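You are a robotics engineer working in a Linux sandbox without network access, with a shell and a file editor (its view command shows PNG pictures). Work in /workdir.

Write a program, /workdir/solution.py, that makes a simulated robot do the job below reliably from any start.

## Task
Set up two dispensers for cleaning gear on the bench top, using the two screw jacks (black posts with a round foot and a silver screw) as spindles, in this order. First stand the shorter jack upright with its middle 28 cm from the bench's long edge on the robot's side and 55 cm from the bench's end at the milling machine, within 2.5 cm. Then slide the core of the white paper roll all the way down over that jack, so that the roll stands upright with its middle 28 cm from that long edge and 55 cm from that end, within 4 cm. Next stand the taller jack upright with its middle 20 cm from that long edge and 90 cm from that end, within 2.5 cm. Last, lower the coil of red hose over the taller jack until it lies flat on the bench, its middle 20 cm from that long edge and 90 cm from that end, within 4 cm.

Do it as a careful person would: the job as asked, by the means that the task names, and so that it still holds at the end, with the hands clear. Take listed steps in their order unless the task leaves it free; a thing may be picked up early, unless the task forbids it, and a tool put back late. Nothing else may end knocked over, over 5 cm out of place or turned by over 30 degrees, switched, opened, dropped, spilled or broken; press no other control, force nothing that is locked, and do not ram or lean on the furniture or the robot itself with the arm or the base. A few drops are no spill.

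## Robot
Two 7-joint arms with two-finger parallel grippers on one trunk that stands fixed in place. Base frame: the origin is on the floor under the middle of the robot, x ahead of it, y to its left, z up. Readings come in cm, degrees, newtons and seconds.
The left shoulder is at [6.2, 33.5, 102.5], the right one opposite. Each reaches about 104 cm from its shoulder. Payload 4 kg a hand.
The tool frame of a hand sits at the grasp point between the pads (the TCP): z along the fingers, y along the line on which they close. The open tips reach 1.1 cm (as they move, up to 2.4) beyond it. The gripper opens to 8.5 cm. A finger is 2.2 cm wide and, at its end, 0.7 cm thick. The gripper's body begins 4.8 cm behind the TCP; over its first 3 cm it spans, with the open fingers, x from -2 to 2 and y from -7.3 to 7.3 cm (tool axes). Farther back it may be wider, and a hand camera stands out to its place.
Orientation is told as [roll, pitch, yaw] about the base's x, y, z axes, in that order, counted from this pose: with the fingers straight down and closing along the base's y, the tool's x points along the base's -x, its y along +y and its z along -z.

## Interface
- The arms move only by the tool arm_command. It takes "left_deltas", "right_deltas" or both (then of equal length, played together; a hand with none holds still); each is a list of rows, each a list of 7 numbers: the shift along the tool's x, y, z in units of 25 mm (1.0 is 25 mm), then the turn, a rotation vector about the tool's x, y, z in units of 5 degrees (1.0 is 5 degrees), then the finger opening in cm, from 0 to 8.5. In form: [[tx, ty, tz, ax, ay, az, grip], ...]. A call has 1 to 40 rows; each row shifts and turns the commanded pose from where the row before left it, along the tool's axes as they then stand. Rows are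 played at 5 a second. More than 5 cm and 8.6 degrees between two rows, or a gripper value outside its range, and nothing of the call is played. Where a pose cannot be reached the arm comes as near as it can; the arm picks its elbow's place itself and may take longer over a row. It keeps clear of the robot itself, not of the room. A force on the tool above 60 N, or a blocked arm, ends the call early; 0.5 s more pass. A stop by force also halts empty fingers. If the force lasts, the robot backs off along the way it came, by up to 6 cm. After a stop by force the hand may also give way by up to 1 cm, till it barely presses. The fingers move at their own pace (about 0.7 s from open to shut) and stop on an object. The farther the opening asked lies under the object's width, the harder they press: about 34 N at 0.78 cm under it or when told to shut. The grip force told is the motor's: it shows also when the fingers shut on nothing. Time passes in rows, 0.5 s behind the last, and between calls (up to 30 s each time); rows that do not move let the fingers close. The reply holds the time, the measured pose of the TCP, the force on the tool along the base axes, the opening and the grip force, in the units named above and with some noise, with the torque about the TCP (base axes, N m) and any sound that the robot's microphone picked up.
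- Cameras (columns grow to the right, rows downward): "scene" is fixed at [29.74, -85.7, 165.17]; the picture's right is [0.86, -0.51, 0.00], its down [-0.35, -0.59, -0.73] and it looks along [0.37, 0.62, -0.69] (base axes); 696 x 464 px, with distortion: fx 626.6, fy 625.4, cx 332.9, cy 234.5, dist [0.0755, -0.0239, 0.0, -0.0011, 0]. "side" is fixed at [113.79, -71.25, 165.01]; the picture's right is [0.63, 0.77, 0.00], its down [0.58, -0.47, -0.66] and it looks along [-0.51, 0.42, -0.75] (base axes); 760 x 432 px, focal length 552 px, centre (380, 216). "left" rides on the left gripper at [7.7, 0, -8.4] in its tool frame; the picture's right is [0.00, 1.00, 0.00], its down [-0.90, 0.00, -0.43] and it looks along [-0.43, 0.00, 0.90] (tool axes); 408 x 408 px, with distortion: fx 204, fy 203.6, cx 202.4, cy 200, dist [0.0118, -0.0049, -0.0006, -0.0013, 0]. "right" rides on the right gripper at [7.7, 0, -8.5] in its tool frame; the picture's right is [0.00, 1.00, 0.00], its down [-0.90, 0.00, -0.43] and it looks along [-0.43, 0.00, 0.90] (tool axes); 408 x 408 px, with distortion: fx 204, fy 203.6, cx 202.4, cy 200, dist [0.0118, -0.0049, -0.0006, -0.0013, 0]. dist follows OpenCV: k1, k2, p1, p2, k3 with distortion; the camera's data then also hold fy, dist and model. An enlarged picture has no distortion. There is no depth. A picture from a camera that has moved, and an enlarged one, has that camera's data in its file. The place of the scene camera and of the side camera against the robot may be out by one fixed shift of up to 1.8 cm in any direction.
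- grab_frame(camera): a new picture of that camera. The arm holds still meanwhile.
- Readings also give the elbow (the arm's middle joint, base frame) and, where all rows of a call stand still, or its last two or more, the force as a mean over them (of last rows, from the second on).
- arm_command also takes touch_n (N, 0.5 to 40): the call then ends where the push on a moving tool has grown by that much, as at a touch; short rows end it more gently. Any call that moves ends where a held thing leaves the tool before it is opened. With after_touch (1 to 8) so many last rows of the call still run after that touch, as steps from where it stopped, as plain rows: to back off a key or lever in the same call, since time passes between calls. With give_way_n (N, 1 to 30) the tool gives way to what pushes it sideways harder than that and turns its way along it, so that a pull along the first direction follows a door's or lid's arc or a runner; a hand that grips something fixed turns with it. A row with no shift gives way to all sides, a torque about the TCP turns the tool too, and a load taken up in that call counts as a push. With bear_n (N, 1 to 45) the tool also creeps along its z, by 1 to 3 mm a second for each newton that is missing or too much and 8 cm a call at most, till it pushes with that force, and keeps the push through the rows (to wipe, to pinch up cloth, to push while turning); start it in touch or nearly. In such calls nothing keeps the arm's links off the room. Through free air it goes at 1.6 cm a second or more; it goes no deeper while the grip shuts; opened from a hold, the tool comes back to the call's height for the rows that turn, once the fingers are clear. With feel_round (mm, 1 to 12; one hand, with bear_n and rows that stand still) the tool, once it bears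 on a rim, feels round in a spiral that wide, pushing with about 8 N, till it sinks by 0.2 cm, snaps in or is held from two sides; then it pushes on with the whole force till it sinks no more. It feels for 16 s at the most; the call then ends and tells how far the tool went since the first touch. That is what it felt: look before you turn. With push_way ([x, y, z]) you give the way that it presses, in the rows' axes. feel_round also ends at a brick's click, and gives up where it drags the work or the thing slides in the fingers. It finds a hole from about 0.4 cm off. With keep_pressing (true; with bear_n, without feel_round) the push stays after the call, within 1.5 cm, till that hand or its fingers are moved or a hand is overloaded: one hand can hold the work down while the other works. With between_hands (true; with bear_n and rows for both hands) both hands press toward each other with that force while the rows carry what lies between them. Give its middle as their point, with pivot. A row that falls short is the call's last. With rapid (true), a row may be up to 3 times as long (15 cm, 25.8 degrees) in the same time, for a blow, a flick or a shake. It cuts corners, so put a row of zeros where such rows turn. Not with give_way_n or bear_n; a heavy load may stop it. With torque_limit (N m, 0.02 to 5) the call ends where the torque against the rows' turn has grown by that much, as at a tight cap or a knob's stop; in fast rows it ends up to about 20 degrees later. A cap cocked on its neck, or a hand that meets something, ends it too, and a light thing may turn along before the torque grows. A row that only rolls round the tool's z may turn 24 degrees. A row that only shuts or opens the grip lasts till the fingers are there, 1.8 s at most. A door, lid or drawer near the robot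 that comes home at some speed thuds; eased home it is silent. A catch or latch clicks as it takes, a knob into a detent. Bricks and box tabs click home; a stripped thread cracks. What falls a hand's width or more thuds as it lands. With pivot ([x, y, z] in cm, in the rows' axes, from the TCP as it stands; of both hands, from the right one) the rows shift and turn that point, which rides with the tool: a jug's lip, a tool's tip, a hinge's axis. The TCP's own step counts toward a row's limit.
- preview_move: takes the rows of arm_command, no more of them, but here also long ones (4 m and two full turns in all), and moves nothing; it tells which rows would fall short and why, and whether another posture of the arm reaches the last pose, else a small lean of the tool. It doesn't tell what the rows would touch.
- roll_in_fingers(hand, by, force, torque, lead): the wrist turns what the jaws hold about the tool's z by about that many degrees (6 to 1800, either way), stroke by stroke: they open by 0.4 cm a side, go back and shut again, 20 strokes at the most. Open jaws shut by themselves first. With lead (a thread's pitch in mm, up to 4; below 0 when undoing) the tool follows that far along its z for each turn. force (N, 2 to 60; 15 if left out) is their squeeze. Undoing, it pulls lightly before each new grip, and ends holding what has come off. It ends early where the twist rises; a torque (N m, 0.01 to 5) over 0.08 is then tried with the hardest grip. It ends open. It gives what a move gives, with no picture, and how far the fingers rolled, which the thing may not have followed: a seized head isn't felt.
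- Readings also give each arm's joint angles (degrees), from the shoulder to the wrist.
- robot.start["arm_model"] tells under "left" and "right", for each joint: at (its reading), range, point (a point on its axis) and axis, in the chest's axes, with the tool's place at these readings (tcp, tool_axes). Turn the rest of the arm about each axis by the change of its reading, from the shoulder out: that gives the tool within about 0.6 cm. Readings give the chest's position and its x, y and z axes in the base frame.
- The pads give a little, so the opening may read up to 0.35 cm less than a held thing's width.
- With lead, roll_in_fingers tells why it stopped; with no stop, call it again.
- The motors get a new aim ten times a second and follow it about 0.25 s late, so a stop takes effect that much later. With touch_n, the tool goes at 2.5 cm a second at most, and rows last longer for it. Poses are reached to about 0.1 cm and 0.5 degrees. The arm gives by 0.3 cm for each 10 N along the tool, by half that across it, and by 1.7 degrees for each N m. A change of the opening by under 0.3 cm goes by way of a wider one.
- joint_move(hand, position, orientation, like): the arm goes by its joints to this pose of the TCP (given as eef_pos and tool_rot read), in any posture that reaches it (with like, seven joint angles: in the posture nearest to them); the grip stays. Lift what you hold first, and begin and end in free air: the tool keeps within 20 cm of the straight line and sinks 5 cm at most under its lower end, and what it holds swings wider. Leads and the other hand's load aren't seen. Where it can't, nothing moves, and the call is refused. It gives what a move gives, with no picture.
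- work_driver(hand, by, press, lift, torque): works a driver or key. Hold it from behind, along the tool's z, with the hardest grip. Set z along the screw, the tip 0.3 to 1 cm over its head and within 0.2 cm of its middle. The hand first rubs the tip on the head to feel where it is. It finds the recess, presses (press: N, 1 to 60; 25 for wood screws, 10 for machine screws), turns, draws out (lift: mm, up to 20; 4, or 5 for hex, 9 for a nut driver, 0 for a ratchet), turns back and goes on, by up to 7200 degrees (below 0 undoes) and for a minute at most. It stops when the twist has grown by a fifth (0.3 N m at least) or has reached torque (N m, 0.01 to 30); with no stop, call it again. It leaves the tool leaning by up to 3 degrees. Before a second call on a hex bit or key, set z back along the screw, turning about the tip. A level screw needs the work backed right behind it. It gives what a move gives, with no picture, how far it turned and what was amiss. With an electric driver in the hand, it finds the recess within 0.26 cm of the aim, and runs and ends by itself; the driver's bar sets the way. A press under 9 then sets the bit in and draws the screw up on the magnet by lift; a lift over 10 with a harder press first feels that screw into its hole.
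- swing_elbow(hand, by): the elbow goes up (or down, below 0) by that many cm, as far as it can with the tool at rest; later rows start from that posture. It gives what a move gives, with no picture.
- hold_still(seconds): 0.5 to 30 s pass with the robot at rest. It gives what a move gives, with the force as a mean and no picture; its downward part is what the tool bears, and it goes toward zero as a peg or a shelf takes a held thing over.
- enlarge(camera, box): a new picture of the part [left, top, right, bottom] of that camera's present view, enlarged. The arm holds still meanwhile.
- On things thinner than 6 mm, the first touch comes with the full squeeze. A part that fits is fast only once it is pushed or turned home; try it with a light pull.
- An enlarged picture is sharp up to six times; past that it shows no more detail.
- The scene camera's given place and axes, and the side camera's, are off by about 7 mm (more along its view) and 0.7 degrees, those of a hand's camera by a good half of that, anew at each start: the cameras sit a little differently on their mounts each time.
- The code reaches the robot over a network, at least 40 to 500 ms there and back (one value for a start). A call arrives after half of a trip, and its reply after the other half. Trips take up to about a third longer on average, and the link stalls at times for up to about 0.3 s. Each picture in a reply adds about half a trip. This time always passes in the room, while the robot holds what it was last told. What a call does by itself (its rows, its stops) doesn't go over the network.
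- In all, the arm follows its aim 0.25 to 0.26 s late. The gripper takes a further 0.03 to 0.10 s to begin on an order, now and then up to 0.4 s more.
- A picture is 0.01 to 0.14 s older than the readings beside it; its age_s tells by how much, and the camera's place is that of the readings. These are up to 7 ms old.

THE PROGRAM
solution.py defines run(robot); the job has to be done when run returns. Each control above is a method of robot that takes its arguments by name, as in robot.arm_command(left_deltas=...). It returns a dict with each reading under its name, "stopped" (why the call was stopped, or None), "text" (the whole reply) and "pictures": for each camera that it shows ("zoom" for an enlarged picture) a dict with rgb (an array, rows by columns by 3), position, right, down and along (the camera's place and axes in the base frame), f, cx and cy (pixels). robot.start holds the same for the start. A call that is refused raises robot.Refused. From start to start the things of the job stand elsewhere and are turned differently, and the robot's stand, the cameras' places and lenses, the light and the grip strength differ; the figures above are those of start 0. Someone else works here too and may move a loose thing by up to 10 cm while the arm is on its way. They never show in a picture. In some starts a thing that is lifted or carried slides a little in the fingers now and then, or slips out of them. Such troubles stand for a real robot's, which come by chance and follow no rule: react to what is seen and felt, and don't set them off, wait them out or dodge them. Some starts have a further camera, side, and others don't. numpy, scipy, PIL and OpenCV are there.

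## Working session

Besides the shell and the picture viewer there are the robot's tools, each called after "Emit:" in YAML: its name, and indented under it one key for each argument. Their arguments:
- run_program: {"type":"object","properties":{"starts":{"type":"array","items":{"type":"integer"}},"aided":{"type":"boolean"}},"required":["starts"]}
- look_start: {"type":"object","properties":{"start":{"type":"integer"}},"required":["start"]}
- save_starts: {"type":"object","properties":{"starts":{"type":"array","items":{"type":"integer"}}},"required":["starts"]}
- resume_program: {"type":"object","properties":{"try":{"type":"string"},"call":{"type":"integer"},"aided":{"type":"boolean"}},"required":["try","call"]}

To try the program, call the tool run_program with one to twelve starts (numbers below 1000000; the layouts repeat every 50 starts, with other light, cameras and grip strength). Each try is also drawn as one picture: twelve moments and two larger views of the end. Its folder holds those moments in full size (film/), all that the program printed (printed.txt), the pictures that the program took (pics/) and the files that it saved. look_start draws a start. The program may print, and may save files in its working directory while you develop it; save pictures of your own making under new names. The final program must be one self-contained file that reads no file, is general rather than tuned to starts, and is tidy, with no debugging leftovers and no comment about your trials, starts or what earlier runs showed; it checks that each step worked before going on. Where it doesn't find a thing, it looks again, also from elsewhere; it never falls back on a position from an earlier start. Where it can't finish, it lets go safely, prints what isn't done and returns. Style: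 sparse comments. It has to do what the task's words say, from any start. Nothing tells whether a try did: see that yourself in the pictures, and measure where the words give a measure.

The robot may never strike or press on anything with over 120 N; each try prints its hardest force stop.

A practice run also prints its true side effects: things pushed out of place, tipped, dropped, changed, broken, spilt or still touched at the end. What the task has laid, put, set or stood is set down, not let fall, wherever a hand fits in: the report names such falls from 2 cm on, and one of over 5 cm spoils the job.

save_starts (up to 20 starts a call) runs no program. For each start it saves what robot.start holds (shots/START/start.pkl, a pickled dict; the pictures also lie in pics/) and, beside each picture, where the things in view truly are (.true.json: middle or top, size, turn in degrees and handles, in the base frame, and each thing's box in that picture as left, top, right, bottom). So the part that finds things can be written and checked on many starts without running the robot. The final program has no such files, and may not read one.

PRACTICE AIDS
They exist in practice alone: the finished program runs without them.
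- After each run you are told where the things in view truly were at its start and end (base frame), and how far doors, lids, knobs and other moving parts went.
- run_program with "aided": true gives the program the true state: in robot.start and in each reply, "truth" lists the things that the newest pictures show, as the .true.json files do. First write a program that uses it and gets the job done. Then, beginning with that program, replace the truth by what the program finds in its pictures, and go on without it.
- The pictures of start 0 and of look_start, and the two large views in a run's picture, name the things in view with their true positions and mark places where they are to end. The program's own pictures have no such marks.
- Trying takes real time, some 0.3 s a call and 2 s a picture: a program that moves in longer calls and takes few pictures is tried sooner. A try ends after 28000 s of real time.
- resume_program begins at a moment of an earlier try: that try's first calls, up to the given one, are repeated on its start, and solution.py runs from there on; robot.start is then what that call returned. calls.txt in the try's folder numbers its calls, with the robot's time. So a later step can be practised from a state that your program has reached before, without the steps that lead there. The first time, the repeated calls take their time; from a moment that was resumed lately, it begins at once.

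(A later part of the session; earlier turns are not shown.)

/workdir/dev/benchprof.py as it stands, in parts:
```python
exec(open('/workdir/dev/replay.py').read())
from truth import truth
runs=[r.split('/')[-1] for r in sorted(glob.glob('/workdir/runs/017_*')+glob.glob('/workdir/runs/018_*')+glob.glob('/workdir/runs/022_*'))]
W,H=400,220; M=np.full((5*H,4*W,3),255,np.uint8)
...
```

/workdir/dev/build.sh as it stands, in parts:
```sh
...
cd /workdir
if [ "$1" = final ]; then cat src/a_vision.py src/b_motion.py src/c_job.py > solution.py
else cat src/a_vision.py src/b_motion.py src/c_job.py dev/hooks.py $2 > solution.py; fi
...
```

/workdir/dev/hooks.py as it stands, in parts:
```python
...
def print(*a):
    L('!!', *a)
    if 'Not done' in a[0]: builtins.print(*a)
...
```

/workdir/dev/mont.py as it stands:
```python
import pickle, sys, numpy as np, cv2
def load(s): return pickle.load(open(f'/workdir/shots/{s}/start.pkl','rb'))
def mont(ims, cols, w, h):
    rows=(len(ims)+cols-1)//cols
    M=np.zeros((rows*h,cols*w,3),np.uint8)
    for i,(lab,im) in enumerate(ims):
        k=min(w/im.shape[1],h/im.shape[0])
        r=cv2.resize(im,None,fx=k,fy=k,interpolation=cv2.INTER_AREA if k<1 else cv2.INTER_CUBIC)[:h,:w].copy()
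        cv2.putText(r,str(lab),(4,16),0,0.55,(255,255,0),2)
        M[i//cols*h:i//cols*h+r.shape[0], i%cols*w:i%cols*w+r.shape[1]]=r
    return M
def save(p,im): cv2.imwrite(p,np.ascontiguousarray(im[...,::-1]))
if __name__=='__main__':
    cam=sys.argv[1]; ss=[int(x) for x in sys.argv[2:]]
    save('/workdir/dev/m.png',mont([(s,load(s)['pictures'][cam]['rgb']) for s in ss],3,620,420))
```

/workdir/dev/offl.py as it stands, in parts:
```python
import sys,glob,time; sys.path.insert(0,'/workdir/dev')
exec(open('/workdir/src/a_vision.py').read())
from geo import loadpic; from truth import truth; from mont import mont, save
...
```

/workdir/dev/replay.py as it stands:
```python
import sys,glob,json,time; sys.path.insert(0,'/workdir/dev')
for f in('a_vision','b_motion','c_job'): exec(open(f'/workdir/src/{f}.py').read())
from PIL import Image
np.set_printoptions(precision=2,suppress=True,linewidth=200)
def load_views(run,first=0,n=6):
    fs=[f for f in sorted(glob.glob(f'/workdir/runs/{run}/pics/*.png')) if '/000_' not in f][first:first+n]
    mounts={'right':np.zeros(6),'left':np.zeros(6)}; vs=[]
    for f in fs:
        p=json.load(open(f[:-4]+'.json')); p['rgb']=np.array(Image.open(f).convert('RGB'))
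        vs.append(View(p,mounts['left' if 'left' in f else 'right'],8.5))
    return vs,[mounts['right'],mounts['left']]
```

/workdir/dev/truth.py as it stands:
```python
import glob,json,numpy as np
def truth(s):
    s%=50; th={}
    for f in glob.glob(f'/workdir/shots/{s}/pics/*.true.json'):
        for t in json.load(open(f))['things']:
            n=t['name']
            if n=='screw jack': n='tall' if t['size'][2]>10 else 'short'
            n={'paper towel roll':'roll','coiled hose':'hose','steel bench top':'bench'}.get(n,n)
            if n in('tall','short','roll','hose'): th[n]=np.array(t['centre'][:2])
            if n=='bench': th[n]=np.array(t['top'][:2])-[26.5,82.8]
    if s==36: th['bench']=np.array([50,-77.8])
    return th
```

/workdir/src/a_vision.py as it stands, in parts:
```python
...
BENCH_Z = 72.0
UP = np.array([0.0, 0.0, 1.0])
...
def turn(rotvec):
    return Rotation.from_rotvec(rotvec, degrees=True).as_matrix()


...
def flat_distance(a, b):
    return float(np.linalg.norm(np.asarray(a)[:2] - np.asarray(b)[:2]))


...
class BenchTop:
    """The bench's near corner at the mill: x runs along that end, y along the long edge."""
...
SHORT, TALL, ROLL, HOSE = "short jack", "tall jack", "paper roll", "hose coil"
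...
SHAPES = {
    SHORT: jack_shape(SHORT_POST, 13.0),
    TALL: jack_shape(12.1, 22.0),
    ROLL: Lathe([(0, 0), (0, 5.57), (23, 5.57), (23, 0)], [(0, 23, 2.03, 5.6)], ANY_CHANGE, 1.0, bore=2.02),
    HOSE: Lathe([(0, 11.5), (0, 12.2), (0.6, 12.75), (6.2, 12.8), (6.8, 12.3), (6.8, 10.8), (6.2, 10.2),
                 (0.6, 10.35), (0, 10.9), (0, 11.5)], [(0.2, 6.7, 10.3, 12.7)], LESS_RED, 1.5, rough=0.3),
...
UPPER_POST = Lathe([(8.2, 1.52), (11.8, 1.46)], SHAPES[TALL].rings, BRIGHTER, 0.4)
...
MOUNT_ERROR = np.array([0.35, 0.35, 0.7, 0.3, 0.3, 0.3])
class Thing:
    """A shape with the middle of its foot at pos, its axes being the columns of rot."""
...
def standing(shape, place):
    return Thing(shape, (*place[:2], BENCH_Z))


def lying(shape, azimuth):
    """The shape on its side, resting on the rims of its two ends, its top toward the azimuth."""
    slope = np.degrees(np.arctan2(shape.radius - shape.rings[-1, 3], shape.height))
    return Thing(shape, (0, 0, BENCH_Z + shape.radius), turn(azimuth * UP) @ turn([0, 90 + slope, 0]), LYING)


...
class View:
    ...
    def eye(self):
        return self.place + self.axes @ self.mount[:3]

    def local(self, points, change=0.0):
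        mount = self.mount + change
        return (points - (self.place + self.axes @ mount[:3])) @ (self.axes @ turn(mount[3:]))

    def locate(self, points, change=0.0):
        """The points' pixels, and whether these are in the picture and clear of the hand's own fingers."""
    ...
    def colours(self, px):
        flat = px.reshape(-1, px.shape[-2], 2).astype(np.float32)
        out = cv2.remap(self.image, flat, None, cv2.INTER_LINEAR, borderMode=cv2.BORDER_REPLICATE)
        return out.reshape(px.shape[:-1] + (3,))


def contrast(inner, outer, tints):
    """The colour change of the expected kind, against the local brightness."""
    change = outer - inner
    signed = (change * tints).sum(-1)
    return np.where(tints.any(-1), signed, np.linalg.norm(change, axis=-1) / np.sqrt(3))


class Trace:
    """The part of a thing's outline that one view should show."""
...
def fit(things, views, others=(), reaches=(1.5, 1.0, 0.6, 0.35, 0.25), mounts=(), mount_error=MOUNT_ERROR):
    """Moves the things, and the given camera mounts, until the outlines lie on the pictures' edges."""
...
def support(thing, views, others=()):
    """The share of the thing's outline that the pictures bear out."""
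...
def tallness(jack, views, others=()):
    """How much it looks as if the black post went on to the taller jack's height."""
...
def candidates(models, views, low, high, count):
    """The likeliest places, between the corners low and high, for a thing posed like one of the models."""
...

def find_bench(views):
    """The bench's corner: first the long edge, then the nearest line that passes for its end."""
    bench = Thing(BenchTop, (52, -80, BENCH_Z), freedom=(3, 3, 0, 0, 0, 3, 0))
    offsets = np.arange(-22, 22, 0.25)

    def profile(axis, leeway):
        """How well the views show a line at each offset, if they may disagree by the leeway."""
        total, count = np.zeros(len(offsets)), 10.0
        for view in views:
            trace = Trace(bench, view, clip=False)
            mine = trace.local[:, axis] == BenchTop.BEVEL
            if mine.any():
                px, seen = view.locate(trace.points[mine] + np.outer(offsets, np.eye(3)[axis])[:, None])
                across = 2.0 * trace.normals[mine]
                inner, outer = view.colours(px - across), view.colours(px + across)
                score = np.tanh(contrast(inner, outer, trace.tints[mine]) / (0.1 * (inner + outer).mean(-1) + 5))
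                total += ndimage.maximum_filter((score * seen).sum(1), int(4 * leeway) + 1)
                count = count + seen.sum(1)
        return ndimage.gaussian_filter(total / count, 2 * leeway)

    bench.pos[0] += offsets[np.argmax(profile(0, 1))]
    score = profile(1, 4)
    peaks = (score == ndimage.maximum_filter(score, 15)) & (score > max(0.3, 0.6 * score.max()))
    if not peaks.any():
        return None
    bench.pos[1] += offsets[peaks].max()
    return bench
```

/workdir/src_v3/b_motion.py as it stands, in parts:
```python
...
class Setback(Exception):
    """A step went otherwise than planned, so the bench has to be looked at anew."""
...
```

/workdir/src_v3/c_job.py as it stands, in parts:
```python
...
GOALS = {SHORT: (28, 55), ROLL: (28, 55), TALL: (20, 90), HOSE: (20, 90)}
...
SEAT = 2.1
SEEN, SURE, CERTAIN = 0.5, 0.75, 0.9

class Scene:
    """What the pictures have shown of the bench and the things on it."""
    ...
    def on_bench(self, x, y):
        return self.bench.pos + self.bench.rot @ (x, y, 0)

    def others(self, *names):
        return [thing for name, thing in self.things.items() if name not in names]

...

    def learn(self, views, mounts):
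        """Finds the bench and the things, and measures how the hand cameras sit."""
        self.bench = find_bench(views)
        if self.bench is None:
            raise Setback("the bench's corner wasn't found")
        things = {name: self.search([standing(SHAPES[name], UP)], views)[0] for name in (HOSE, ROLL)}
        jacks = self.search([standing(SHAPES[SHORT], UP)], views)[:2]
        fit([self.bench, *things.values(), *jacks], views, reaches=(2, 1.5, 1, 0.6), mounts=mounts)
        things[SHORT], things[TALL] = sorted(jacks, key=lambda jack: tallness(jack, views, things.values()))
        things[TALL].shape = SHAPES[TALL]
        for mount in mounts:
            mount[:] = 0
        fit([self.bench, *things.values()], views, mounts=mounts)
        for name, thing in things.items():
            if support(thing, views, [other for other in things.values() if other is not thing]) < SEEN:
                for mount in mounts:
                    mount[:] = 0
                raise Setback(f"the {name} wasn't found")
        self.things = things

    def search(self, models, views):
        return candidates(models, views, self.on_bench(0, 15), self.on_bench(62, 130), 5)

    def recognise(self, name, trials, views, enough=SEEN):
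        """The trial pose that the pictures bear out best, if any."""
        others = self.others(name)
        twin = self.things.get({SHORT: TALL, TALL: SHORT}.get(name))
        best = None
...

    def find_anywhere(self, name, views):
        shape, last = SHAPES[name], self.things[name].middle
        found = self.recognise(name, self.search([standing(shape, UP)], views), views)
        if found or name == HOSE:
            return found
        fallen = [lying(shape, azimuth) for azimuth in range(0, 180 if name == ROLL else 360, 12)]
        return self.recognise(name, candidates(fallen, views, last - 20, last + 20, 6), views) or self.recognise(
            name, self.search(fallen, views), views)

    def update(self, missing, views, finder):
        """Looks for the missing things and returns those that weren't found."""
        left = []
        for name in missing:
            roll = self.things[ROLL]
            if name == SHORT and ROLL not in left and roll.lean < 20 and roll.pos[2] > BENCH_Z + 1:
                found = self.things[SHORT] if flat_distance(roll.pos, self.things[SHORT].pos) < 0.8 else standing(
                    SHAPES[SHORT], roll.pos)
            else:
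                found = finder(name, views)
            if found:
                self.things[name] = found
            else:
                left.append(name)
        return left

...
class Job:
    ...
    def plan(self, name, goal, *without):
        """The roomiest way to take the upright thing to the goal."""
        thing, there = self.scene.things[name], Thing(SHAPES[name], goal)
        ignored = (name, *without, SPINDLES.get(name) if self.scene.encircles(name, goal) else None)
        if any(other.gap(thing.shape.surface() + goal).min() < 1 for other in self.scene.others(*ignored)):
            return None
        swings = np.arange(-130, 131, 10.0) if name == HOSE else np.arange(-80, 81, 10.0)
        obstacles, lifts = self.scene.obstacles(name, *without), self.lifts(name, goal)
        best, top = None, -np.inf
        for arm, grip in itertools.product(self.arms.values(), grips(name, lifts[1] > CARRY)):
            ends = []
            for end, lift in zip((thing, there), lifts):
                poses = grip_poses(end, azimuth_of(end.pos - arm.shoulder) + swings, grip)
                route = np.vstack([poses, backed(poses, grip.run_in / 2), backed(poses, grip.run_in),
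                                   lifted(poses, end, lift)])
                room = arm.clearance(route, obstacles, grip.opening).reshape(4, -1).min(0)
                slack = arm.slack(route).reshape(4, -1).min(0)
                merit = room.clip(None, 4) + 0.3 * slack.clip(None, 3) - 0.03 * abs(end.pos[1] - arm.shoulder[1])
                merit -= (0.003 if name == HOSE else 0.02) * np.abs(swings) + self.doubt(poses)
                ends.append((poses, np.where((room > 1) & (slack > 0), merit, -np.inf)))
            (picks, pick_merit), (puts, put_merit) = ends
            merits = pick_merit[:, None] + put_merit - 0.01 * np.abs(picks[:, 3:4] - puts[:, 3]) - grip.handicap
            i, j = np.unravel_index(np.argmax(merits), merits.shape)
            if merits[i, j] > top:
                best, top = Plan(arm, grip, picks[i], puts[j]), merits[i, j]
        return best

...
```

```bash
cd /workdir; python3 - <<'E'
p='src/a_vision.py'; s=open(p).read()
i=s.index('def find_bench(views):')
s=s[:i]+'''def find_bench(views):
    """The bench's corner: first the long edge, then in each view the nearest line that passes for its end."""
    bench = Thing(BenchTop, (52, -80, BENCH_Z), freedom=(3, 3, 0, 0, 0, 3, 0))
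    offsets = np.arange(-22, 22, 0.25)

    def profiles(axis):
        """Per view, how well it shows that edge at each offset."""
        for view in views:
            trace = Trace(bench, view, clip=False)
            mine = trace.local[:, axis] == BenchTop.BEVEL
            if mine.any():
                px, seen = view.locate(trace.points[mine] + np.outer(offsets, np.eye(3)[axis])[:, None])
                across = 2.0 * trace.normals[mine]
                inner, outer = view.colours(px - across), view.colours(px + across)
                score = np.tanh(contrast(inner, outer, trace.tints[mine]) / (0.1 * (inner + outer).mean(-1) + 5))
                yield ndimage.gaussian_filter((score * seen).sum(1) / (seen.sum(1) + 10), 2)

    bench.pos[0] += offsets[np.argmax(sum(profiles(0), 0 * offsets))]
    peaks = [offsets[(score == ndimage.maximum_filter(score, 15)) & (score > 0.4)] for score in profiles(1)]
    ends = [found.max() for found in peaks if len(found)]
    if len(ends) < 2 or np.ptp(ends) > 9:
        return None
    bench.pos[1] += np.mean(ends)
    return bench
'''
open(p,'w').write(s)
E
cat > dev/benchtest.py <<'E'
exec(open('/workdir/dev/replay.py').read())
from truth import truth
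src=open('/workdir/src/a_vision.py').read()
src=src[src.index('def find_bench'):].replace("    ends = [","    global DBG; DBG=[[(round(float(o+bench.pos[1]),1),round(float(v),2)) for o,v,p in zip(offsets,score,score == ndimage.maximum_filter(score, 15)) if p and v>0.1] for score in profiles(1)]\n    ends = [")
exec(src)
runs=[r.split('/')[-1] for r in sorted(glob.glob('/workdir/runs/017_*')+glob.glob('/workdir/runs/018_*')+glob.glob('/workdir/runs/022_*'))]
rng=np.random.default_rng(1)
for r in runs:
    s=int(r.split('start')[1]); tb=truth(s)['bench']
    views,m=load_views(r,0,6)
    b=find_bench(views); d0=[d for d in DBG if d]
    errs=[]
    for k in range(12):
        for mm in m: mm[:]=rng.normal(size=6)*MOUNT_ERROR
        bb=find_bench(views); errs.append(bb.pos[:2]-tb if bb else [99,99])
    print(s,tb,b.pos[:2]-tb,d0,'worst',np.abs(errs).max(0))
E
OMP_NUM_THREADS=1 python3 dev/benchtest.py
```

```text
0 [ 55.  -87.8] [0.   0.67] [[(-86.2, 0.76)], [(-88.0, 0.78)]] worst [0.5  1.58]
1 [ 50.  -77.8] [-0.5   0.67] [[(-77.2, 0.76)], [(-97.0, 0.8), (-77.0, 0.76)]] worst [0.75 2.2 ]
5 [ 50.  -82.8] [0.   0.05] [[(-83.2, 0.73)], [(-82.2, 0.77)]] worst [1.25 1.83]
7 [ 55.  -82.8] [ 0.25 -0.95] [[(-84.8, 0.76)], [(-82.8, 0.77)]] worst [0.75 2.7 ]
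12 [ 50.  -82.8] [-0.5   2.05] [[(-80.2, 0.74)], [(-81.2, 0.76)]] worst [1.5  3.42]
15 [ 50.  -77.8] [ 0.   -1.08] [[(-79.8, 0.75)], [(-98.0, 0.8), (-78.0, 0.76)]] worst [0.75 2.2 ]
16 [ 50.  -87.8] [ 0.  -0.7] [[(-89.5, 0.73)], [(-87.5, 0.77)]] worst [0.75 2.58]
18 [ 50.  -82.8] [ 0.  -0.2] [[(-82.2, 0.75)], [(-83.8, 0.77)]] worst [1.25 1.95]
102 [ 50.  -82.8] [-0.25  0.05] [[(-82.0, 0.74)], [(-83.5, 0.76)]] worst [1.   3.05]
103 [ 50.  -77.8] [-0.25  1.67] [[(-75.8, 0.76)], [(-96.0, 0.8), (-76.5, 0.76)]] worst [1.  3.8]
108 [ 50.  -82.8] [0.   0.05] [[(-84.2, 0.75)], [(-81.2, 0.76)]] worst [1.   1.83]
110 [ 55.  -77.8] [0.5 0.8] [[(-86.2, 0.14), (-75.2, 0.78)], [(-99.8, 0.8), (-78.8, 0.77)]] worst [1.   2.55]
114 [ 50.  -82.8] [-0.25  1.17] [[(-80.5, 0.74)], [(-82.8, 0.74)]] worst [0.75 1.67]
117 [ 50.  -87.8] [0.  0.3] [[(-86.5, 0.73)], [(-88.5, 0.77)]] worst [0.75 1.8 ]
119 [ 50.  -82.8] [-0.25  0.67] [[(-81.8, 0.75)], [(-82.5, 0.76)]] worst [1.   1.92]
120 [ 50.  -82.8] [-0.25 -0.08] [[(-82.5, 0.74)], [(-83.2, 0.77)]] worst [1.   1.45]
121 [ 50.  -82.8] [0.   0.55] [[(-82.5, 0.74)], [(-82.0, 0.77)]] worst [0.25 2.8 ]
124 [ 55.  -82.8] [0.25 0.67] [[(-82.0, 0.77)], [(-82.2, 0.77)]] worst [1.   2.55]
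130 [ 55.  -87.8] [-0.75  0.55] [[(-86.0, 0.76)], [(-88.5, 0.77)]] worst [1.25 2.05]
132 [ 55.  -82.8] [0.25 1.05] [[(-80.8, 0.77)], [(-82.8, 0.77)]] worst [0.75 2.05]
```

```bash
cd /workdir; sed -i 's/ndimage.maximum_filter(score, 15)) & (score > 0.4)\]/ndimage.maximum_filter(score, 15)) \& (score > 0.33)]/' src/a_vision.py; grep -n "0.33" src/a_vision.py
cat > dev/learntest.py <<'E'
exec(open('/workdir/dev/replay.py').read())
from truth import truth
pats=sys.argv[3:] or ['017_*','018_*','022_*']
runs=[r.split('/')[-1] for p in pats for r in sorted(glob.glob('/workdir/runs/'+p))]
part=int(sys.argv[1]); N=int(sys.argv[2])
rng=np.random.default_rng(part)
for r in runs[part::2]:
    s=int(r.split('start')[1]); T=truth(s)
    for k in range(N):
        views,m=load_views(r,0,6)
        if k:
            for mm in m:
                e=rng.normal(size=6)*MOUNT_ERROR*0.8
                for v in views:
                    if v.mount is mm: v.place=v.place+v.axes@e[:3]; v.axes=v.axes@turn(e[3:])
        sc=Scene(); t0=time.process_time()
        try: sc.learn(views,m)
        except Setback as e: print(s,k,'FAIL',e); continue
        errs=[np.linalg.norm(sc.things[n].pos[:2]-T[q]) for n,q in((SHORT,'short'),(TALL,'tall'),(ROLL,'roll'),(HOSE,'hose'))]
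        g=[sc.on_bench(*GOALS[n])[:2]-T['bench']-GOALS[n] for n in (SHORT,TALL)]
        print(s,k,'goal err',g[0],g[1],'things',np.array(errs),'bench sup %.2f'%support(sc.bench,views,sc.others()),'%.0fs'%(time.process_time()-t0),flush=True)
E
(OMP_NUM_THREADS=1 python3 dev/learntest.py 0 3 > /tmp/l0.txt & OMP_NUM_THREADS=1 python3 dev/learntest.py 1 3 > /tmp/l1.txt; wait); cat /tmp/l0.txt /tmp/l1.txt
```

```text
433:    peaks = [offsets[(score == ndimage.maximum_filter(score, 15)) & (score > 0.33)] for score in profiles(1)]
0 0 goal err [ 0.12 -0.16] [ 0.14 -0.16] things [0.15 0.11 0.13 0.15] bench sup 0.95 19s
0 1 goal err [ 0.12 -0.13] [ 0.14 -0.13] things [0.14 0.11 0.13 0.14] bench sup 0.95 19s
0 2 goal err [ 0.12 -0.17] [ 0.14 -0.17] things [0.15 0.11 0.12 0.14] bench sup 0.95 18s
5 0 goal err [ 0.05 -0.15] [ 0.14 -0.13] things [0.1  0.11 0.1  0.37] bench sup 0.97 18s
5 1 goal err [ 0.05 -0.15] [ 0.14 -0.13] things [0.1  0.11 0.1  0.37] bench sup 0.97 17s
5 2 goal err [ 0.05 -0.16] [ 0.15 -0.14] things [0.1  0.1  0.09 0.36] bench sup 0.97 18s
12 0 goal err [ 0.01 -0.12] [ 0.07 -0.11] things [0.13 0.12 0.1  0.01] bench sup 0.95 16s
12 1 goal err [ 0.01 -0.1 ] [ 0.06 -0.09] things [0.14 0.12 0.1  0.02] bench sup 0.95 15s
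12 2 goal err [ 0.01 -0.07] [ 0.06 -0.06] things [0.14 0.13 0.1  0.02] bench sup 0.95 18s
16 0 FAIL the short jack wasn't found
16 1 FAIL the short jack wasn't found
16 2 FAIL the short jack wasn't found
102 0 goal err [ 0.03 -0.2 ] [ 0.05 -0.19] things [0.22 0.09 0.12 0.12] bench sup 0.96 18s
102 1 goal err [ 0.03 -0.16] [ 0.05 -0.15] things [0.23 0.1  0.13 0.12] bench sup 0.96 19s
102 2 goal err [ 0.03 -0.22] [ 0.06 -0.21] things [0.22 0.09 0.12 0.12] bench sup 0.96 18s
108 0 goal err [ 0.08 -0.21] [ 0.11 -0.2 ] things [0.13 0.   0.11 0.16] bench sup 0.96 21s
108 1 goal err [ 0.07 -0.19] [ 0.11 -0.18] things [0.14 0.   0.11 0.16] bench sup 0.96 17s
108 2 goal err [ 0.08 -0.26] [ 0.13 -0.25] things [0.13 0.   0.11 0.15] bench sup 0.96 18s
114 0 goal err [ 0.12 -0.07] [ 0.13 -0.07] things [0.03 0.1  0.18 0.2 ] bench sup 0.96 17s
114 1 goal err [ 0.12 -0.06] [ 0.12 -0.06] things [0.03 0.11 0.19 0.21] bench sup 0.96 16s
114 2 goal err [ 0.12 -0.05] [ 0.12 -0.05] things [0.02 0.1  0.19 0.2 ] bench sup 0.96 18s
119 0 goal err [ 0.02 -0.02] [ 0.   -0.02] things [0.03 0.14 0.21 0.31] bench sup 0.97 19s
119 1 goal err [ 0.03 -0.02] [ 0.02 -0.03] things [0.03 0.13 0.2  0.3 ] bench sup 0.97 15s
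119 2 goal err [0.04 0.  ] [-0.01 -0.01] things [0.01 0.16 0.24 0.34] bench sup 0.97 13s
121 0 goal err [ 0.04 -0.25] [ 0.08 -0.24] things [0.1  0.06 0.07 0.11] bench sup 0.94 11s
121 1 goal err [ 0.04 -0.24] [ 0.08 -0.23] things [0.1  0.05 0.07 0.12] bench sup 0.94 11s
121 2 goal err [ 0.04 -0.23] [ 0.07 -0.22] things [0.1  0.06 0.07 0.12] bench sup 0.94 13s
130 0 goal err [0.02 0.06] [0.04 0.06] things [0.1  0.1  0.06 0.2 ] bench sup 0.94 11s
130 1 goal err [0.03 0.  ] [0.04 0.01] things [0.1  0.1  0.07 0.21] bench sup 0.95 12s
130 2 goal err [0.02 0.08] [0.04 0.08] things [0.1  0.1  0.06 0.21] bench sup 0.94 14s
1 0 goal err [ 0.   -0.04] [ 0.09 -0.02] things [0.07 0.12 0.11 0.42] bench sup 0.96 18s
1 1 goal err [ 0.   -0.05] [ 0.1  -0.03] things [0.07 0.12 0.11 0.42] bench sup 0.96 19s
1 2 goal err [ 0.   -0.07] [ 0.1  -0.04] things [0.07 0.12 0.12 0.42] bench sup 0.96 18s
7 0 goal err [-0.06  0.06] [-0.05  0.06] things [0.19 0.17 0.09 0.26] bench sup 0.96 17s
7 1 goal err [-0.06  0.06] [-0.05  0.06] things [0.2  0.17 0.09 0.25] bench sup 0.96 17s
7 2 goal err [-0.06  0.07] [-0.06  0.07] things [0.19 0.17 0.1  0.26] bench sup 0.96 16s
15 0 goal err [ 0.05 -0.17] [ 0.1  -0.16] things [0.1  0.02 0.05 0.22] bench sup 0.96 15s
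15 1 goal err [ 0.05 -0.14] [ 0.1  -0.13] things [0.1  0.02 0.05 0.21] bench sup 0.96 18s
15 2 goal err [ 0.05 -0.17] [ 0.09 -0.16] things [0.09 0.01 0.05 0.22] bench sup 0.96 18s
18 0 goal err [ 0.01 -0.06] [ 0.08 -0.05] things [0.07 0.05 0.03 0.19] bench sup 0.94 17s
18 1 goal err [ 0.03 -0.08] [ 0.07 -0.07] things [0.05 0.06 0.05 0.19] bench sup 0.95 18s
18 2 goal err [ 0.02 -0.07] [ 0.07 -0.05] things [0.06 0.05 0.04 0.18] bench sup 0.95 18s
103 0 goal err [0.03 0.02] [0.15 0.04] things [0.08 0.12 0.04 0.37] bench sup 0.96 18s
103 1 goal err [0.03 0.01] [0.14 0.04] things [0.07 0.12 0.04 0.36] bench sup 0.96 18s
103 2 goal err [0.03 0.04] [0.15 0.06] things [0.08 0.11 0.04 0.37] bench sup 0.96 18s
110 0 goal err [ 0.17 -0.04] [ 0.23 -0.03] things [0.17 0.24 0.39 0.31] bench sup 0.95 18s
110 1 goal err [ 0.17 -0.09] [ 0.24 -0.07] things [0.17 0.24 0.41 0.32] bench sup 0.94 18s
110 2 goal err [ 0.17 -0.04] [ 0.24 -0.03] things [0.17 0.24 0.4  0.31] bench sup 0.95 18s
117 0 goal err [ 0.14 -0.06] [ 0.21 -0.05] things [0.16 0.11 0.23 0.23] bench sup 0.94 18s
117 1 goal err [ 0.14 -0.04] [ 0.22 -0.03] things [0.16 0.11 0.23 0.23] bench sup 0.94 18s
117 2 goal err [ 0.14 -0.13] [ 0.22 -0.11] things [0.16 0.12 0.24 0.24] bench sup 0.94 21s
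120 0 goal err [ 0.11 -0.29] [ 0.2  -0.27] things [0.1  0.06 0.19 0.18] bench sup 0.97 18s
120 1 goal err [ 0.11 -0.31] [ 0.21 -0.28] things [0.1  0.07 0.2  0.2 ] bench sup 0.97 18s
120 2 goal err [ 0.12 -0.33] [ 0.21 -0.31] things [0.1  0.07 0.2  0.19] bench sup 0.97 13s
124 0 goal err [0.1  0.13] [0.13 0.13] things [0.06 0.06 0.1  0.08] bench sup 0.95 11s
124 1 goal err [0.1  0.14] [0.13 0.14] things [0.07 0.06 0.11 0.09] bench sup 0.95 11s
124 2 goal err [0.11 0.12] [0.13 0.12] things [0.07 0.06 0.1  0.09] bench sup 0.95 11s
132 0 goal err [ 0.1  -0.03] [ 0.12 -0.02] things [0.1  0.09 0.19 0.26] bench sup 0.97 12s
132 1 goal err [ 0.1  -0.02] [ 0.13 -0.01] things [0.1  0.09 0.18 0.27] bench sup 0.97 12s
132 2 goal err [ 0.1  -0.03] [ 0.1  -0.03] things [0.11 0.1  0.2  0.25] bench sup 0.97 13s
```

```bash
cd /workdir; grep -n -m12 -E "learn|sup |!!|knock|KNOCK" runs/018_start16/log.txt | cut -c1-200; ls runs/018_start16/pics | head -24 | tr '\n' ' '
cat > /tmp/t16.py <<'E'
exec(open('/workdir/dev/replay.py').read())
from truth import truth
import mont
views,m=load_views('018_start16',0,6)
print(truth(16))
mont.save('/workdir/dev/m.png',mont.mont([(i,v.image.astype(np.uint8)) for i,v in enumerate(views)],3,408,408))
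E
python3 /tmp/t16.py
```

```text
24:     sup 0.85 v6 hose [66.44 26.38 72.  ] err[-0.06  0.28]
25:     sup 0.93 v6 paper [ 59.91 -18.87  72.  ] err[0.01 0.03]
26:     sup 0.40 v6 short [87.5  28.13 72.  ] err[24.6  71.93]
27:!! Trying again: the short jack wasn't found
43:     sup 0.90 v6 hose [66.57 26.29 72.  ] err[0.07 0.19]
44:     sup 0.93 v6 paper [ 59.91 -18.94  72.  ] err[ 0.01 -0.04]
45:     sup 0.90 v6 short [ 62.88 -43.93  72.  ] err[-0.02 -0.13]
46:     sup 0.91 v6 tall [55.42 -3.57 72.  ] err[0.02 0.03]
47:< learn 9.6s bench [ 50.04 -87.96  72.  ] -0.06 mounts [-0.25  0.35 -0.24  0.25  0.31 -0.1 ] [-0.42 -0.31  0.55 -0.11 -0.17  0.06]
54:KNOCKED paper roll
61:     sup 0.88 v2 hose [66.59 26.23 72.  ] err[0.09 0.13]
62:     sup 0.06 v2 paper [ 59.43 -22.47  77.06] ax[-0.    0.03] sq0.00 err[-16.19  -4.27]
000_left.json 000_left.png 000_right.json 000_right.png 000_scene.json 000_scene.png 000_side.json 000_side.png 009_right.json 009_right.png 010_left.json 010_left.png 016_left.json 016_left.png 022_right.json 022_right.png 025_right.json 025_right.png 029_right.json 029_right.png 035_right.json 035_right.png 036_left.json 036_left.png {'short': array([ 62.9, -43.8]), 'bench': array([ 50. , -87.8]), 'roll': array([ 59.9, -18.9]), 'tall': array([55.4, -3.6]), 'hose': array([66.5, 26.1])}
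```

View /workdir/dev/m.png

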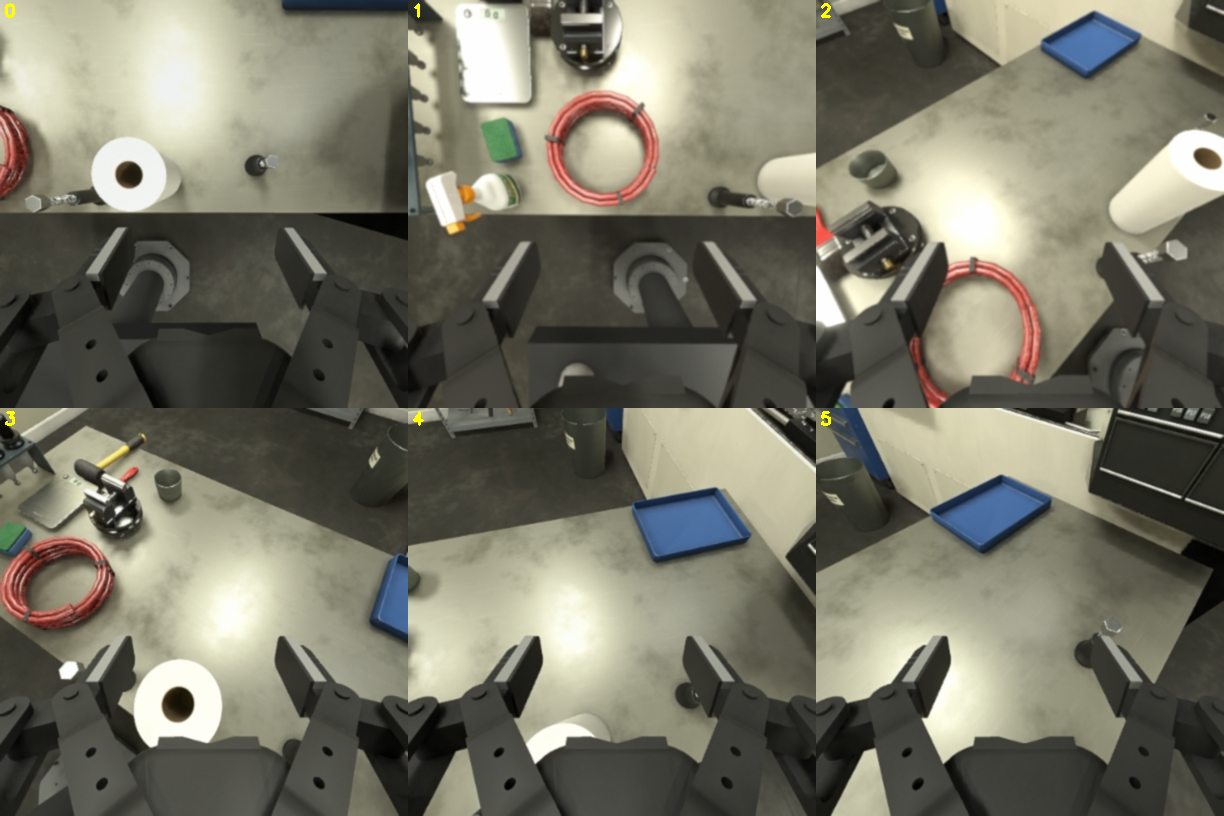

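```bash
cd /workdir; python3 - <<'E'
p='src/c_job.py'; s=open(p).read()
i=s.index('    def learn(self, views, mounts):'); j=s.index('    def search(self')
s=s[:i]+'''    def learn(self, views, mounts):
        """Finds the bench and the things, and measures how the hand cameras sit."""
        for mount in mounts:
            mount[:] = 0
        self.bench = find_bench(views)
        if self.bench is None:
            raise Setback("the bench's corner wasn't found")
        things = {name: self.search([standing(SHAPES[name], UP)], views)[0] for name in (HOSE, ROLL)}
        fit([self.bench, *things.values()], views, reaches=(2, 1.5, 1, 0.6), mounts=mounts)
        jacks = self.search([standing(SHAPES[SHORT], UP)], views)
        for jack in jacks:
            fit([jack], views, things.values())
        first, *jacks = sorted(jacks, key=lambda jack: -support(jack, views, things.values()))
        second = next((jack for jack in jacks if flat_distance(jack.pos, first.pos) > 4), None)
        if second is None:
            raise Setback("only one jack was found")
        things[SHORT], things[TALL] = sorted((first, second), key=lambda jack: tallness(jack, views, things.values()))
        things[TALL].shape = SHAPES[TALL]
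        for mount in mounts:
            mount[:] = 0
        fit([self.bench, *things.values()], views, mounts=mounts)
        for name, thing in {"bench's corner": self.bench, **things}.items():
            if support(thing, views, [other for other in things.values() if other is not thing]) < SEEN:
                raise Setback(f"the {name} wasn't found")
        self.things = things

'''+s[j:]
s=s.replace("return candidates(models, views, self.on_bench(0, 15), self.on_bench(62, 130), 5)","return candidates(models, views, self.on_bench(0, 15), self.on_bench(62, 130), 8)")
open(p,'w').write(s)
p='dev/learntest.py'; s=open(p).read()
s=s.replace("part=int(sys.argv[1])","""_sup=support; LOG=[]
def support(t,v,o=()):
    r=_sup(t,v,o)
    if t.shape is not UPPER_POST: LOG.append(r)
    return r
part=int(sys.argv[1])""")
s=s.replace("sc=Scene();","sc=Scene(); LOG.clear();")
s=s.replace("""print(s,k,'goal err',g[0],g[1],'things',np.array(errs),'bench sup %.2f'%support(sc.bench,views,sc.others()),'%.0fs'%(time.process_time()-t0),flush=True)""",
"""print(s,k,'goal %.2f things %.2f'%(np.abs(g).max(),max(errs)),'cands',np.sort(LOG[:8])[::-1][:4],'final',np.array(LOG[8:]),'%.0fs'%(time.process_time()-t0),flush=True)""")
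open(p,'w').write(s)
E
(OMP_NUM_THREADS=1 python3 dev/learntest.py 0 2 > /tmp/l0.txt & OMP_NUM_THREADS=1 python3 dev/learntest.py 1 2 > /tmp/l1.txt; wait); cat /tmp/l0.txt /tmp/l1.txt
```

```text
0 0 goal 0.16 things 0.15 cands [0.86 0.84 0.41 0.36] final [0.95 0.84 0.92 0.84 0.88] 17s
0 1 goal 0.14 things 0.14 cands [0.86 0.84 0.42 0.36] final [0.95 0.84 0.92 0.84 0.88] 19s
5 0 goal 0.15 things 0.37 cands [0.91 0.79 0.36 0.33] final [0.97 0.87 0.96 0.87 0.91] 16s
5 1 goal 0.15 things 0.38 cands [0.91 0.79 0.36 0.33] final [0.97 0.87 0.96 0.87 0.91] 19s
12 0 goal 0.12 things 0.13 cands [0.93 0.9  0.34 0.33] final [0.95 0.87 0.93 0.93 0.89] 18s
12 1 goal 0.11 things 0.14 cands [0.93 0.9  0.34 0.28] final [0.95 0.87 0.93 0.93 0.89] 19s
16 0 goal 0.18 things 0.21 cands [0.82 0.68 0.41 0.33] final [0.96 0.84 0.93 0.68 0.89] 20s
16 1 goal 0.18 things 0.16 cands [0.82 0.67 0.37 0.32] final [0.96 0.84 0.93 0.67 0.9 ] 19s
102 0 goal 0.20 things 0.22 cands [0.95 0.82 0.39 0.33] final [0.96 0.9  0.94 0.83 0.96] 20s
102 1 goal 0.19 things 0.22 cands [0.95 0.82 0.42 0.31] final [0.96 0.9  0.94 0.83 0.95] 18s
108 0 goal 0.21 things 0.16 cands [0.93 0.88 0.47 0.36] final [0.96 0.93 0.94 0.88 0.96] 21s
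108 1 goal 0.17 things 0.16 cands [0.93 0.88 0.36 0.34] final [0.96 0.93 0.93 0.88 0.96] 18s
114 0 goal 0.13 things 0.20 cands [0.95 0.9  0.38 0.34] final [0.96 0.88 0.92 0.91 0.95] 18s
114 1 goal 0.12 things 0.21 cands [0.95 0.92 0.37 0.33] final [0.96 0.88 0.92 0.92 0.95] 21s
119 0 goal 0.02 things 0.31 cands [0.93 0.87 0.34 0.32] final [0.97 0.87 0.9  0.87 0.94] 17s
119 1 goal 0.03 things 0.29 cands [0.93 0.87 0.34 0.31] final [0.97 0.88 0.9  0.87 0.94] 19s
121 0 goal 0.25 things 0.11 cands [0.96 0.87 0.33 0.32] final [0.94 0.89 0.84 0.96 0.88] 19s
121 1 goal 0.20 things 0.11 cands [0.96 0.86 0.39 0.32] final [0.94 0.89 0.84 0.96 0.88] 18s
130 0 goal 0.06 things 0.20 cands [0.93 0.86 0.4  0.35] final [0.94 0.89 0.95 0.93 0.89] 20s
130 1 goal 0.04 things 0.19 cands [0.93 0.86 0.38 0.35] final [0.94 0.89 0.95 0.93 0.89] 20s
1 0 goal 0.09 things 0.42 cands [0.93 0.93 0.35 0.32] final [0.96 0.87 0.94 0.92 0.91] 15s
1 1 goal 0.10 things 0.42 cands [0.93 0.93 0.34 0.34] final [0.96 0.87 0.94 0.92 0.91] 18s
7 0 goal 0.06 things 0.26 cands [0.94 0.93 0.3  0.3 ] final [0.96 0.89 0.89 0.94 0.95] 20s
7 1 goal 0.06 things 0.26 cands [0.94 0.93 0.31 0.3 ] final [0.96 0.89 0.89 0.94 0.95] 18s
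15 0 goal 0.17 things 0.22 cands [0.93 0.89 0.36 0.35] final [0.96 0.88 0.88 0.89 0.93] 18s
15 1 goal 0.17 things 0.21 cands [0.93 0.89 0.36 0.34] final [0.96 0.88 0.88 0.89 0.94] 21s
18 0 goal 0.08 things 0.19 cands [0.92 0.92 0.37 0.31] final [0.95 0.87 0.96 0.91 0.9 ] 20s
18 1 goal 0.08 things 0.19 cands [0.91 0.91 0.4  0.31] final [0.95 0.88 0.96 0.91 0.89] 20s
103 0 goal 0.15 things 0.37 cands [0.93 0.91 0.41 0.37] final [0.96 0.87 0.91 0.91 0.91] 17s
103 1 goal 0.15 things 0.36 cands [0.93 0.91 0.41 0.34] final [0.96 0.87 0.91 0.91 0.91] 17s
110 0 goal 0.23 things 0.39 cands [0.91 0.87 0.44 0.38] final [0.95 0.86 0.87 0.91 0.86] 17s
110 1 goal 0.22 things 0.40 cands [0.9  0.87 0.46 0.33] final [0.95 0.87 0.87 0.91 0.86] 19s
117 0 goal 0.21 things 0.23 cands [0.95 0.93 0.32 0.32] final [0.94 0.85 0.93 0.93 0.92] 17s
117 1 goal 0.21 things 0.23 cands [0.95 0.93 0.42 0.33] final [0.94 0.84 0.93 0.93 0.92] 17s
120 0 goal 0.29 things 0.19 cands [0.94 0.92 0.35 0.33] final [0.97 0.86 0.86 0.93 0.94] 17s
120 1 goal 0.30 things 0.19 cands [0.94 0.92 0.37 0.32] final [0.97 0.86 0.86 0.93 0.93] 21s
124 0 goal 0.13 things 0.10 cands [0.91 0.86 0.54 0.32] final [0.95 0.88 0.92 0.87 0.95] 18s
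124 1 goal 0.12 things 0.10 cands [0.91 0.86 0.54 0.33] final [0.95 0.88 0.92 0.87 0.95] 16s
132 0 goal 0.12 things 0.26 cands [0.95 0.86 0.46 0.32] final [0.97 0.9  0.86 0.86 0.94] 18s
132 1 goal 0.13 things 0.26 cands [0.95 0.86 0.46 0.38] final [0.97 0.89 0.86 0.86 0.94] 21s
```

```bash
cd /workdir; python3 - <<'E'
p='src/c_job.py'; s=open(p).read()
s=s.replace("SEEN, SURE, CERTAIN = 0.5, 0.75, 0.9","# Shares of an outline that the pictures bear out.\nSEEN, CLEAR, SURE, CERTAIN = 0.5, 0.6, 0.75, 0.9")
s=s.replace("""if other is not thing]) < SEEN:
                raise Setback(f"the {name} wasn't found")""","""if other is not thing]) < CLEAR:
                raise Setback(f"the {name} wasn't found")""")
i=s.index('    def find_anywhere('); j=s.index('    def update(self')
s=s[:i]+'''    def find_anywhere(self, name, views):
        """The thing anywhere on the bench, standing or fallen."""
        shape, last = SHAPES[name], self.things[name].middle

        def trials():
            yield from self.search([standing(shape, UP)], views)
            if name != HOSE:
                fallen = [lying(shape, azimuth) for azimuth in range(0, 180 if name == ROLL else 360, 12)]
                yield from candidates(fallen, views, last - 20, last + 20, 6)
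                yield from self.search(fallen, views)

        return self.recognise(name, trials(), views, CLEAR)

'''+s[j:]
open(p,'w').write(s)
E
cat dev/mk_knock.py; cat dev/mk_drop.py; cat dev/lg.sh; sed -n 1,200p dev/fake.py
```

```text
# usage: mk_knock.py start:thing:azimuth ...   -> dev/x_knock.py
import sys; sys.path.insert(0,'/workdir/dev')
from truth import truth
tab=[]
for a in sys.argv[1:]:
    s,n,az=a.split(':'); T=truth(int(s)); tab.append(([float(x) for x in (*T['short'],*T['hose'])],n,float(az)))
open('/workdir/dev/x_knock.py','w').write(f'''
_TAB = {tab}
_ds = Job.do_step
_state = []
def _step(self, name):
    sc = self.scene
    if _state:
        if _state[0] == 'raised' and not any(t.lean > 45 for t in sc.things.values()): raise SystemExit
        if any(t.lean > 45 for t in sc.things.values()): _state[0] = 'raised'
        elif _state[0] == 'knocked': L('NOT FALLEN'); raise SystemExit
        return _ds(self, name)
    _state.append('knocked')
    _, n, az = min(_TAB, key=lambda r: np.abs(np.r_[sc.things[SHORT].pos[:2], sc.things[HOSE].pos[:2]] - r[0]).sum())
    n = dict(s=SHORT, t=TALL, r=ROLL)[n]; t = sc.things[n]; d = heading(az)
    arm = self.arms['left' if t.pos[1] > 0 else 'right']
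    self.retire(self.other_arm(arm), RESTS[self.other_arm(arm).side])
    back = 9 if n == ROLL else 4
    p = np.r_[t.top - back * d - (3 if n == ROLL else 1) * UP, azimuth_of(t.pos - arm.shoulder), 35, 0]
    arm.set_grip(0); self.travel(arm, raised(p, 9)); arm.move(p, step=1)
    q = p + np.r_[(back + {{SHORT: 8, TALL: 10, ROLL: 8}}[n]) * d - (4 if n == SHORT else 3) * UP, 0, 0, 0]
    arm.move(q, step=1); arm.move(raised(q, 10), step=1); arm.set_grip(WIDE)
    L('KNOCKED', n)
Job.do_step = _step
ROUNDS = 6
_run2 = run
def run(robot):
    try: _run2(robot)
    except SystemExit: pass
''')
# usage: mk_drop.py start:thing:dx:dy ...   -> dev/x_drop.py ; lets the load fall at the hover, shifted by dx, dy
import sys; sys.path.insert(0,'/workdir/dev')
from truth import truth
tab=[]
for a in sys.argv[1:]:
    s,n,dx,dy=a.split(':'); T=truth(int(s)); tab.append(([float(x) for x in (*T['tall'],*T['hose'])],n,float(dx),float(dy)))
open('/workdir/dev/x_drop.py','w').write(f'''
_TAB = {tab}
_state = {{}}
_ds = Job.do_step
def _step(self, name):
    sc = self.scene
    if not _state:
        _, n, dx, dy = min(_TAB, key=lambda r: np.abs(np.r_[sc.things[TALL].pos[:2], sc.things[HOSE].pos[:2]] - r[0]).sum())
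        _state.update(n=dict(r=ROLL, h=HOSE)[n], d=np.array([dx, dy, 0, 0, 0, 0]), done=False)
    if _state['n'] == ROLL and name == TALL: raise SystemExit
    if _state['done'] and name == ROLL and sc.encircles(ROLL) and sc.things[ROLL].pos[2] < 76:
        spot = sc.free_spots(ROLL, 8)[0]
        for spot in sc.free_spots(ROLL, 8):
            if plan := self.plan(ROLL, spot): return self.transfer(ROLL, spot, plan)
    return _ds(self, name)
Job.do_step = _step
_tv = Job.travel
def _travel(self, arm, goal):
    _tv(self, arm, goal)
    if _state and not _state['done'] and arm.load is self.scene.things[_state['n']] and arm.load.pos[2] > 84 and self.scene.encircles(_state['n']):
        _state['done'] = True
        arm.move(arm.pose + _state['d'], step=1); L('DROP'); arm.set_grip(WIDE if _state['n'] == HOSE else 5.7)
        raise Setback('dropped on purpose')
Job.travel = _travel
ROUNDS = 8
_run2 = run
def run(robot):
    try: _run2(robot)
    except SystemExit: pass
''')
#!/bin/bash
# lg.sh RUN [grep -E pattern] : compact log
cat /workdir/runs/$1/log.txt | grep -E "${2:-.}" | sed -E 's/ q\[[^]]*\]//; s/ d\[[^]]*\]//; s/  +/ /g; s/\[ /[/g; s/\. / /g; s/\.\]/]/g; s/ \]/]/g; s/stopped in row ([0-9]+) \((left|right) hand\): /STOP\1 /' | cut -c1-${3:-150}
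import sys,time; sys.path.insert(0,'/workdir/dev')
for f in('a_vision','b_motion','c_job'): exec(open(f'/workdir/src/{f}.py').read())
from truth import truth
np.set_printoptions(precision=1,suppress=True,linewidth=200)
KEY={SHORT:'short',TALL:'tall',ROLL:'roll',HOSE:'hose'}
class Fake:
    class Refused(Exception): pass
    def __init__(s):
        s.p={h:np.array(HOMES[h][:3],float) for h in HOMES}; s.R={h:axes_of(HOMES[h]) for h in HOMES}; s.w={h:8.5 for h in HOMES}; s.start=s.rep(); s.rows=0; s.job=None
    def rep(s,stop=None):
        r={'chest position':[0,0,102.5],'stopped':stop}
        for h in HOMES: r.update({h+'_eef_pos':s.p[h].copy(),h+'_tool_rot':Rotation.from_matrix(s.R[h]@READING_AXES).as_euler('xyz',degrees=True),h+'_grip_width':s.w[h],h+'_elbow':[0,0,0],h+'_joint angles':EASY_POSTURE,h+'_ft_force':[0,0,0],h+'_mean force':[0,0,0]})
        return r
    def preview_move(s,**k): return {'text':'every row is in reach'}
    def joint_move(s,hand,position,orientation,like=None):
        s.p[hand]=np.array(position); s.R[hand]=Rotation.from_euler('xyz',orientation,degrees=True).as_matrix()@READING_AXES; return s.rep()
    def arm_command(s,touch_n=None,**k):
        (h,rows),=k.items(); h=h.split('_')[0]; arm=s.job.arms[h]
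        for r in rows:
            assert np.linalg.norm(r[:3])*2.5<=5 and np.linalg.norm(r[3:6])*5<=8.6
            s.p[h]=s.p[h]+s.R[h]@r[:3]*2.5; s.R[h]=s.R[h]@turn(np.array(r[3:6])*5); s.w[h]=max(r[6],3.45); s.rows+=1
            if touch_n and arm.load:
                z=(s.p[h]+s.R[h]@arm.load_pos)[2]; floor=72+(SEAT if arm.load.shape is SHAPES[ROLL] and s.job.scene.encircles(ROLL) else 0)
                if z<floor: return s.rep('as was asked')
        return s.rep()
def go(seed,jit,setup=None):
    T=truth(seed); rb=Fake(); job=rb.job=Job(rb); out=[]; sc=job.scene
    sc.bench=Thing(BenchTop,np.r_[T['bench'],72]); sc.things={n:Thing(SHAPES[n],np.r_[T[k],72]) for n,k in KEY.items()}
    rng=np.random.default_rng(seed+jit*100)
    while jit:
        n=list(KEY)[rng.integers(4)]; t=sc.things[n].shifted(np.r_[heading(rng.uniform(0,360))*rng.uniform(6,10),np.zeros(4)])
        if jit>=200: n=ROLL; t=sc.things[n].put_at(sc.on_bench(28,55)+heading(rng.uniform(0,360))*rng.uniform(12,22)); sc.things[SHORT]=sc.things[SHORT].put_at(sc.on_bench(28,55)); job.placed.add(SHORT)
        if jit>=100 and n!=HOSE: t=lying(t.shape,rng.uniform(0,360)).put_at(t.pos)
        elif jit>=100: continue
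        pts=t.shape.surface()@t.rot.T+t.pos
        if pts[:,0].min()>T['bench'][0] and all(o.gap(pts).min()>1 for o in sc.obstacles(n)):
            sc.things[n]=t; out.append(f"[{KEY[n]}{t.pos[:2]}"+(f" az{azimuth_of(t.axis):.0f}]" if jit>=100 else "]")); break
    job.survey=lambda:None; sc.confirm=sc.confirm_around=lambda *a:None; Arm.look=lambda s:None
    def mo(arm,az):
        h=job.other_arm(arm)
        for a in az:
            p=h.viewpoint(sc.things[SHORT].top+3*UP,a,64,99,job.obstacles(h))
            if p is None: out.append('NOVIEW')
            else:
                job.travel(h,p)
                if p[4]<56: out.append(f'view{p[4]:.0f}')
    job.measure_over_jack=mo
    tr=job.transfer
    def transfer(name,goal,plan):
        sw=plan.pick[3]-azimuth_of(plan.pick[:3]-plan.arm.shoulder)
        out.append(f"{KEY[name][0]}:{plan.arm.side[0]}{plan.grip.tilt}/{sw:.0f}"+('' if flat_distance(goal,sc.on_bench(*GOALS[name]))<1 else '(P)')); tr(name,goal,plan)
    job.transfer=transfer
    rf=job.raise_fallen
    def raise_fallen(name,plan): out.append(f"RAISE:{plan.arm.side[0]}{plan.pick[3:]}>{plan.put[-1][3:5]}"); rf(name,plan)
    job.raise_fallen=raise_fallen
    fp=Arm.find_path
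    def find_path(arm,goal,obs):
        p=fp(arm,goal,obs); ps=sample(p,1.); c=arm.clearance(ps,obs,arm.width).min()
        if c<1 or arm.slack(ps).min()<-.3: out.append(f"c{c:.1f}s{arm.slack(ps).min():.1f}")
        if arm.load and p[:,2].max()>max(p[0,2],p[-1,2])+1: out.append('HIGH')
        return p
    Arm.find_path=find_path; t0=time.time()
    for i in range(10):
        try:
            job.clear_hands()
            if not job.undone(): break
            job.do_step(job.undone()[0])
        except Setback as e:
            if '!!'+str(e) not in out: out.append('!!'+str(e))
    Arm.find_path=fp
    return f"{seed} {time.time()-t0:.0f}s "+' '.join(out)+(' UNDONE' if job.undone() else '')
if __name__=='__main__':
    from multiprocessing import Pool
    with Pool(2) as p:
        for r in p.starmap(go,[(s,int(sys.argv[1])) for s in range(int(sys.argv[2]),int(sys.argv[3]))]): print(r[:260])
```

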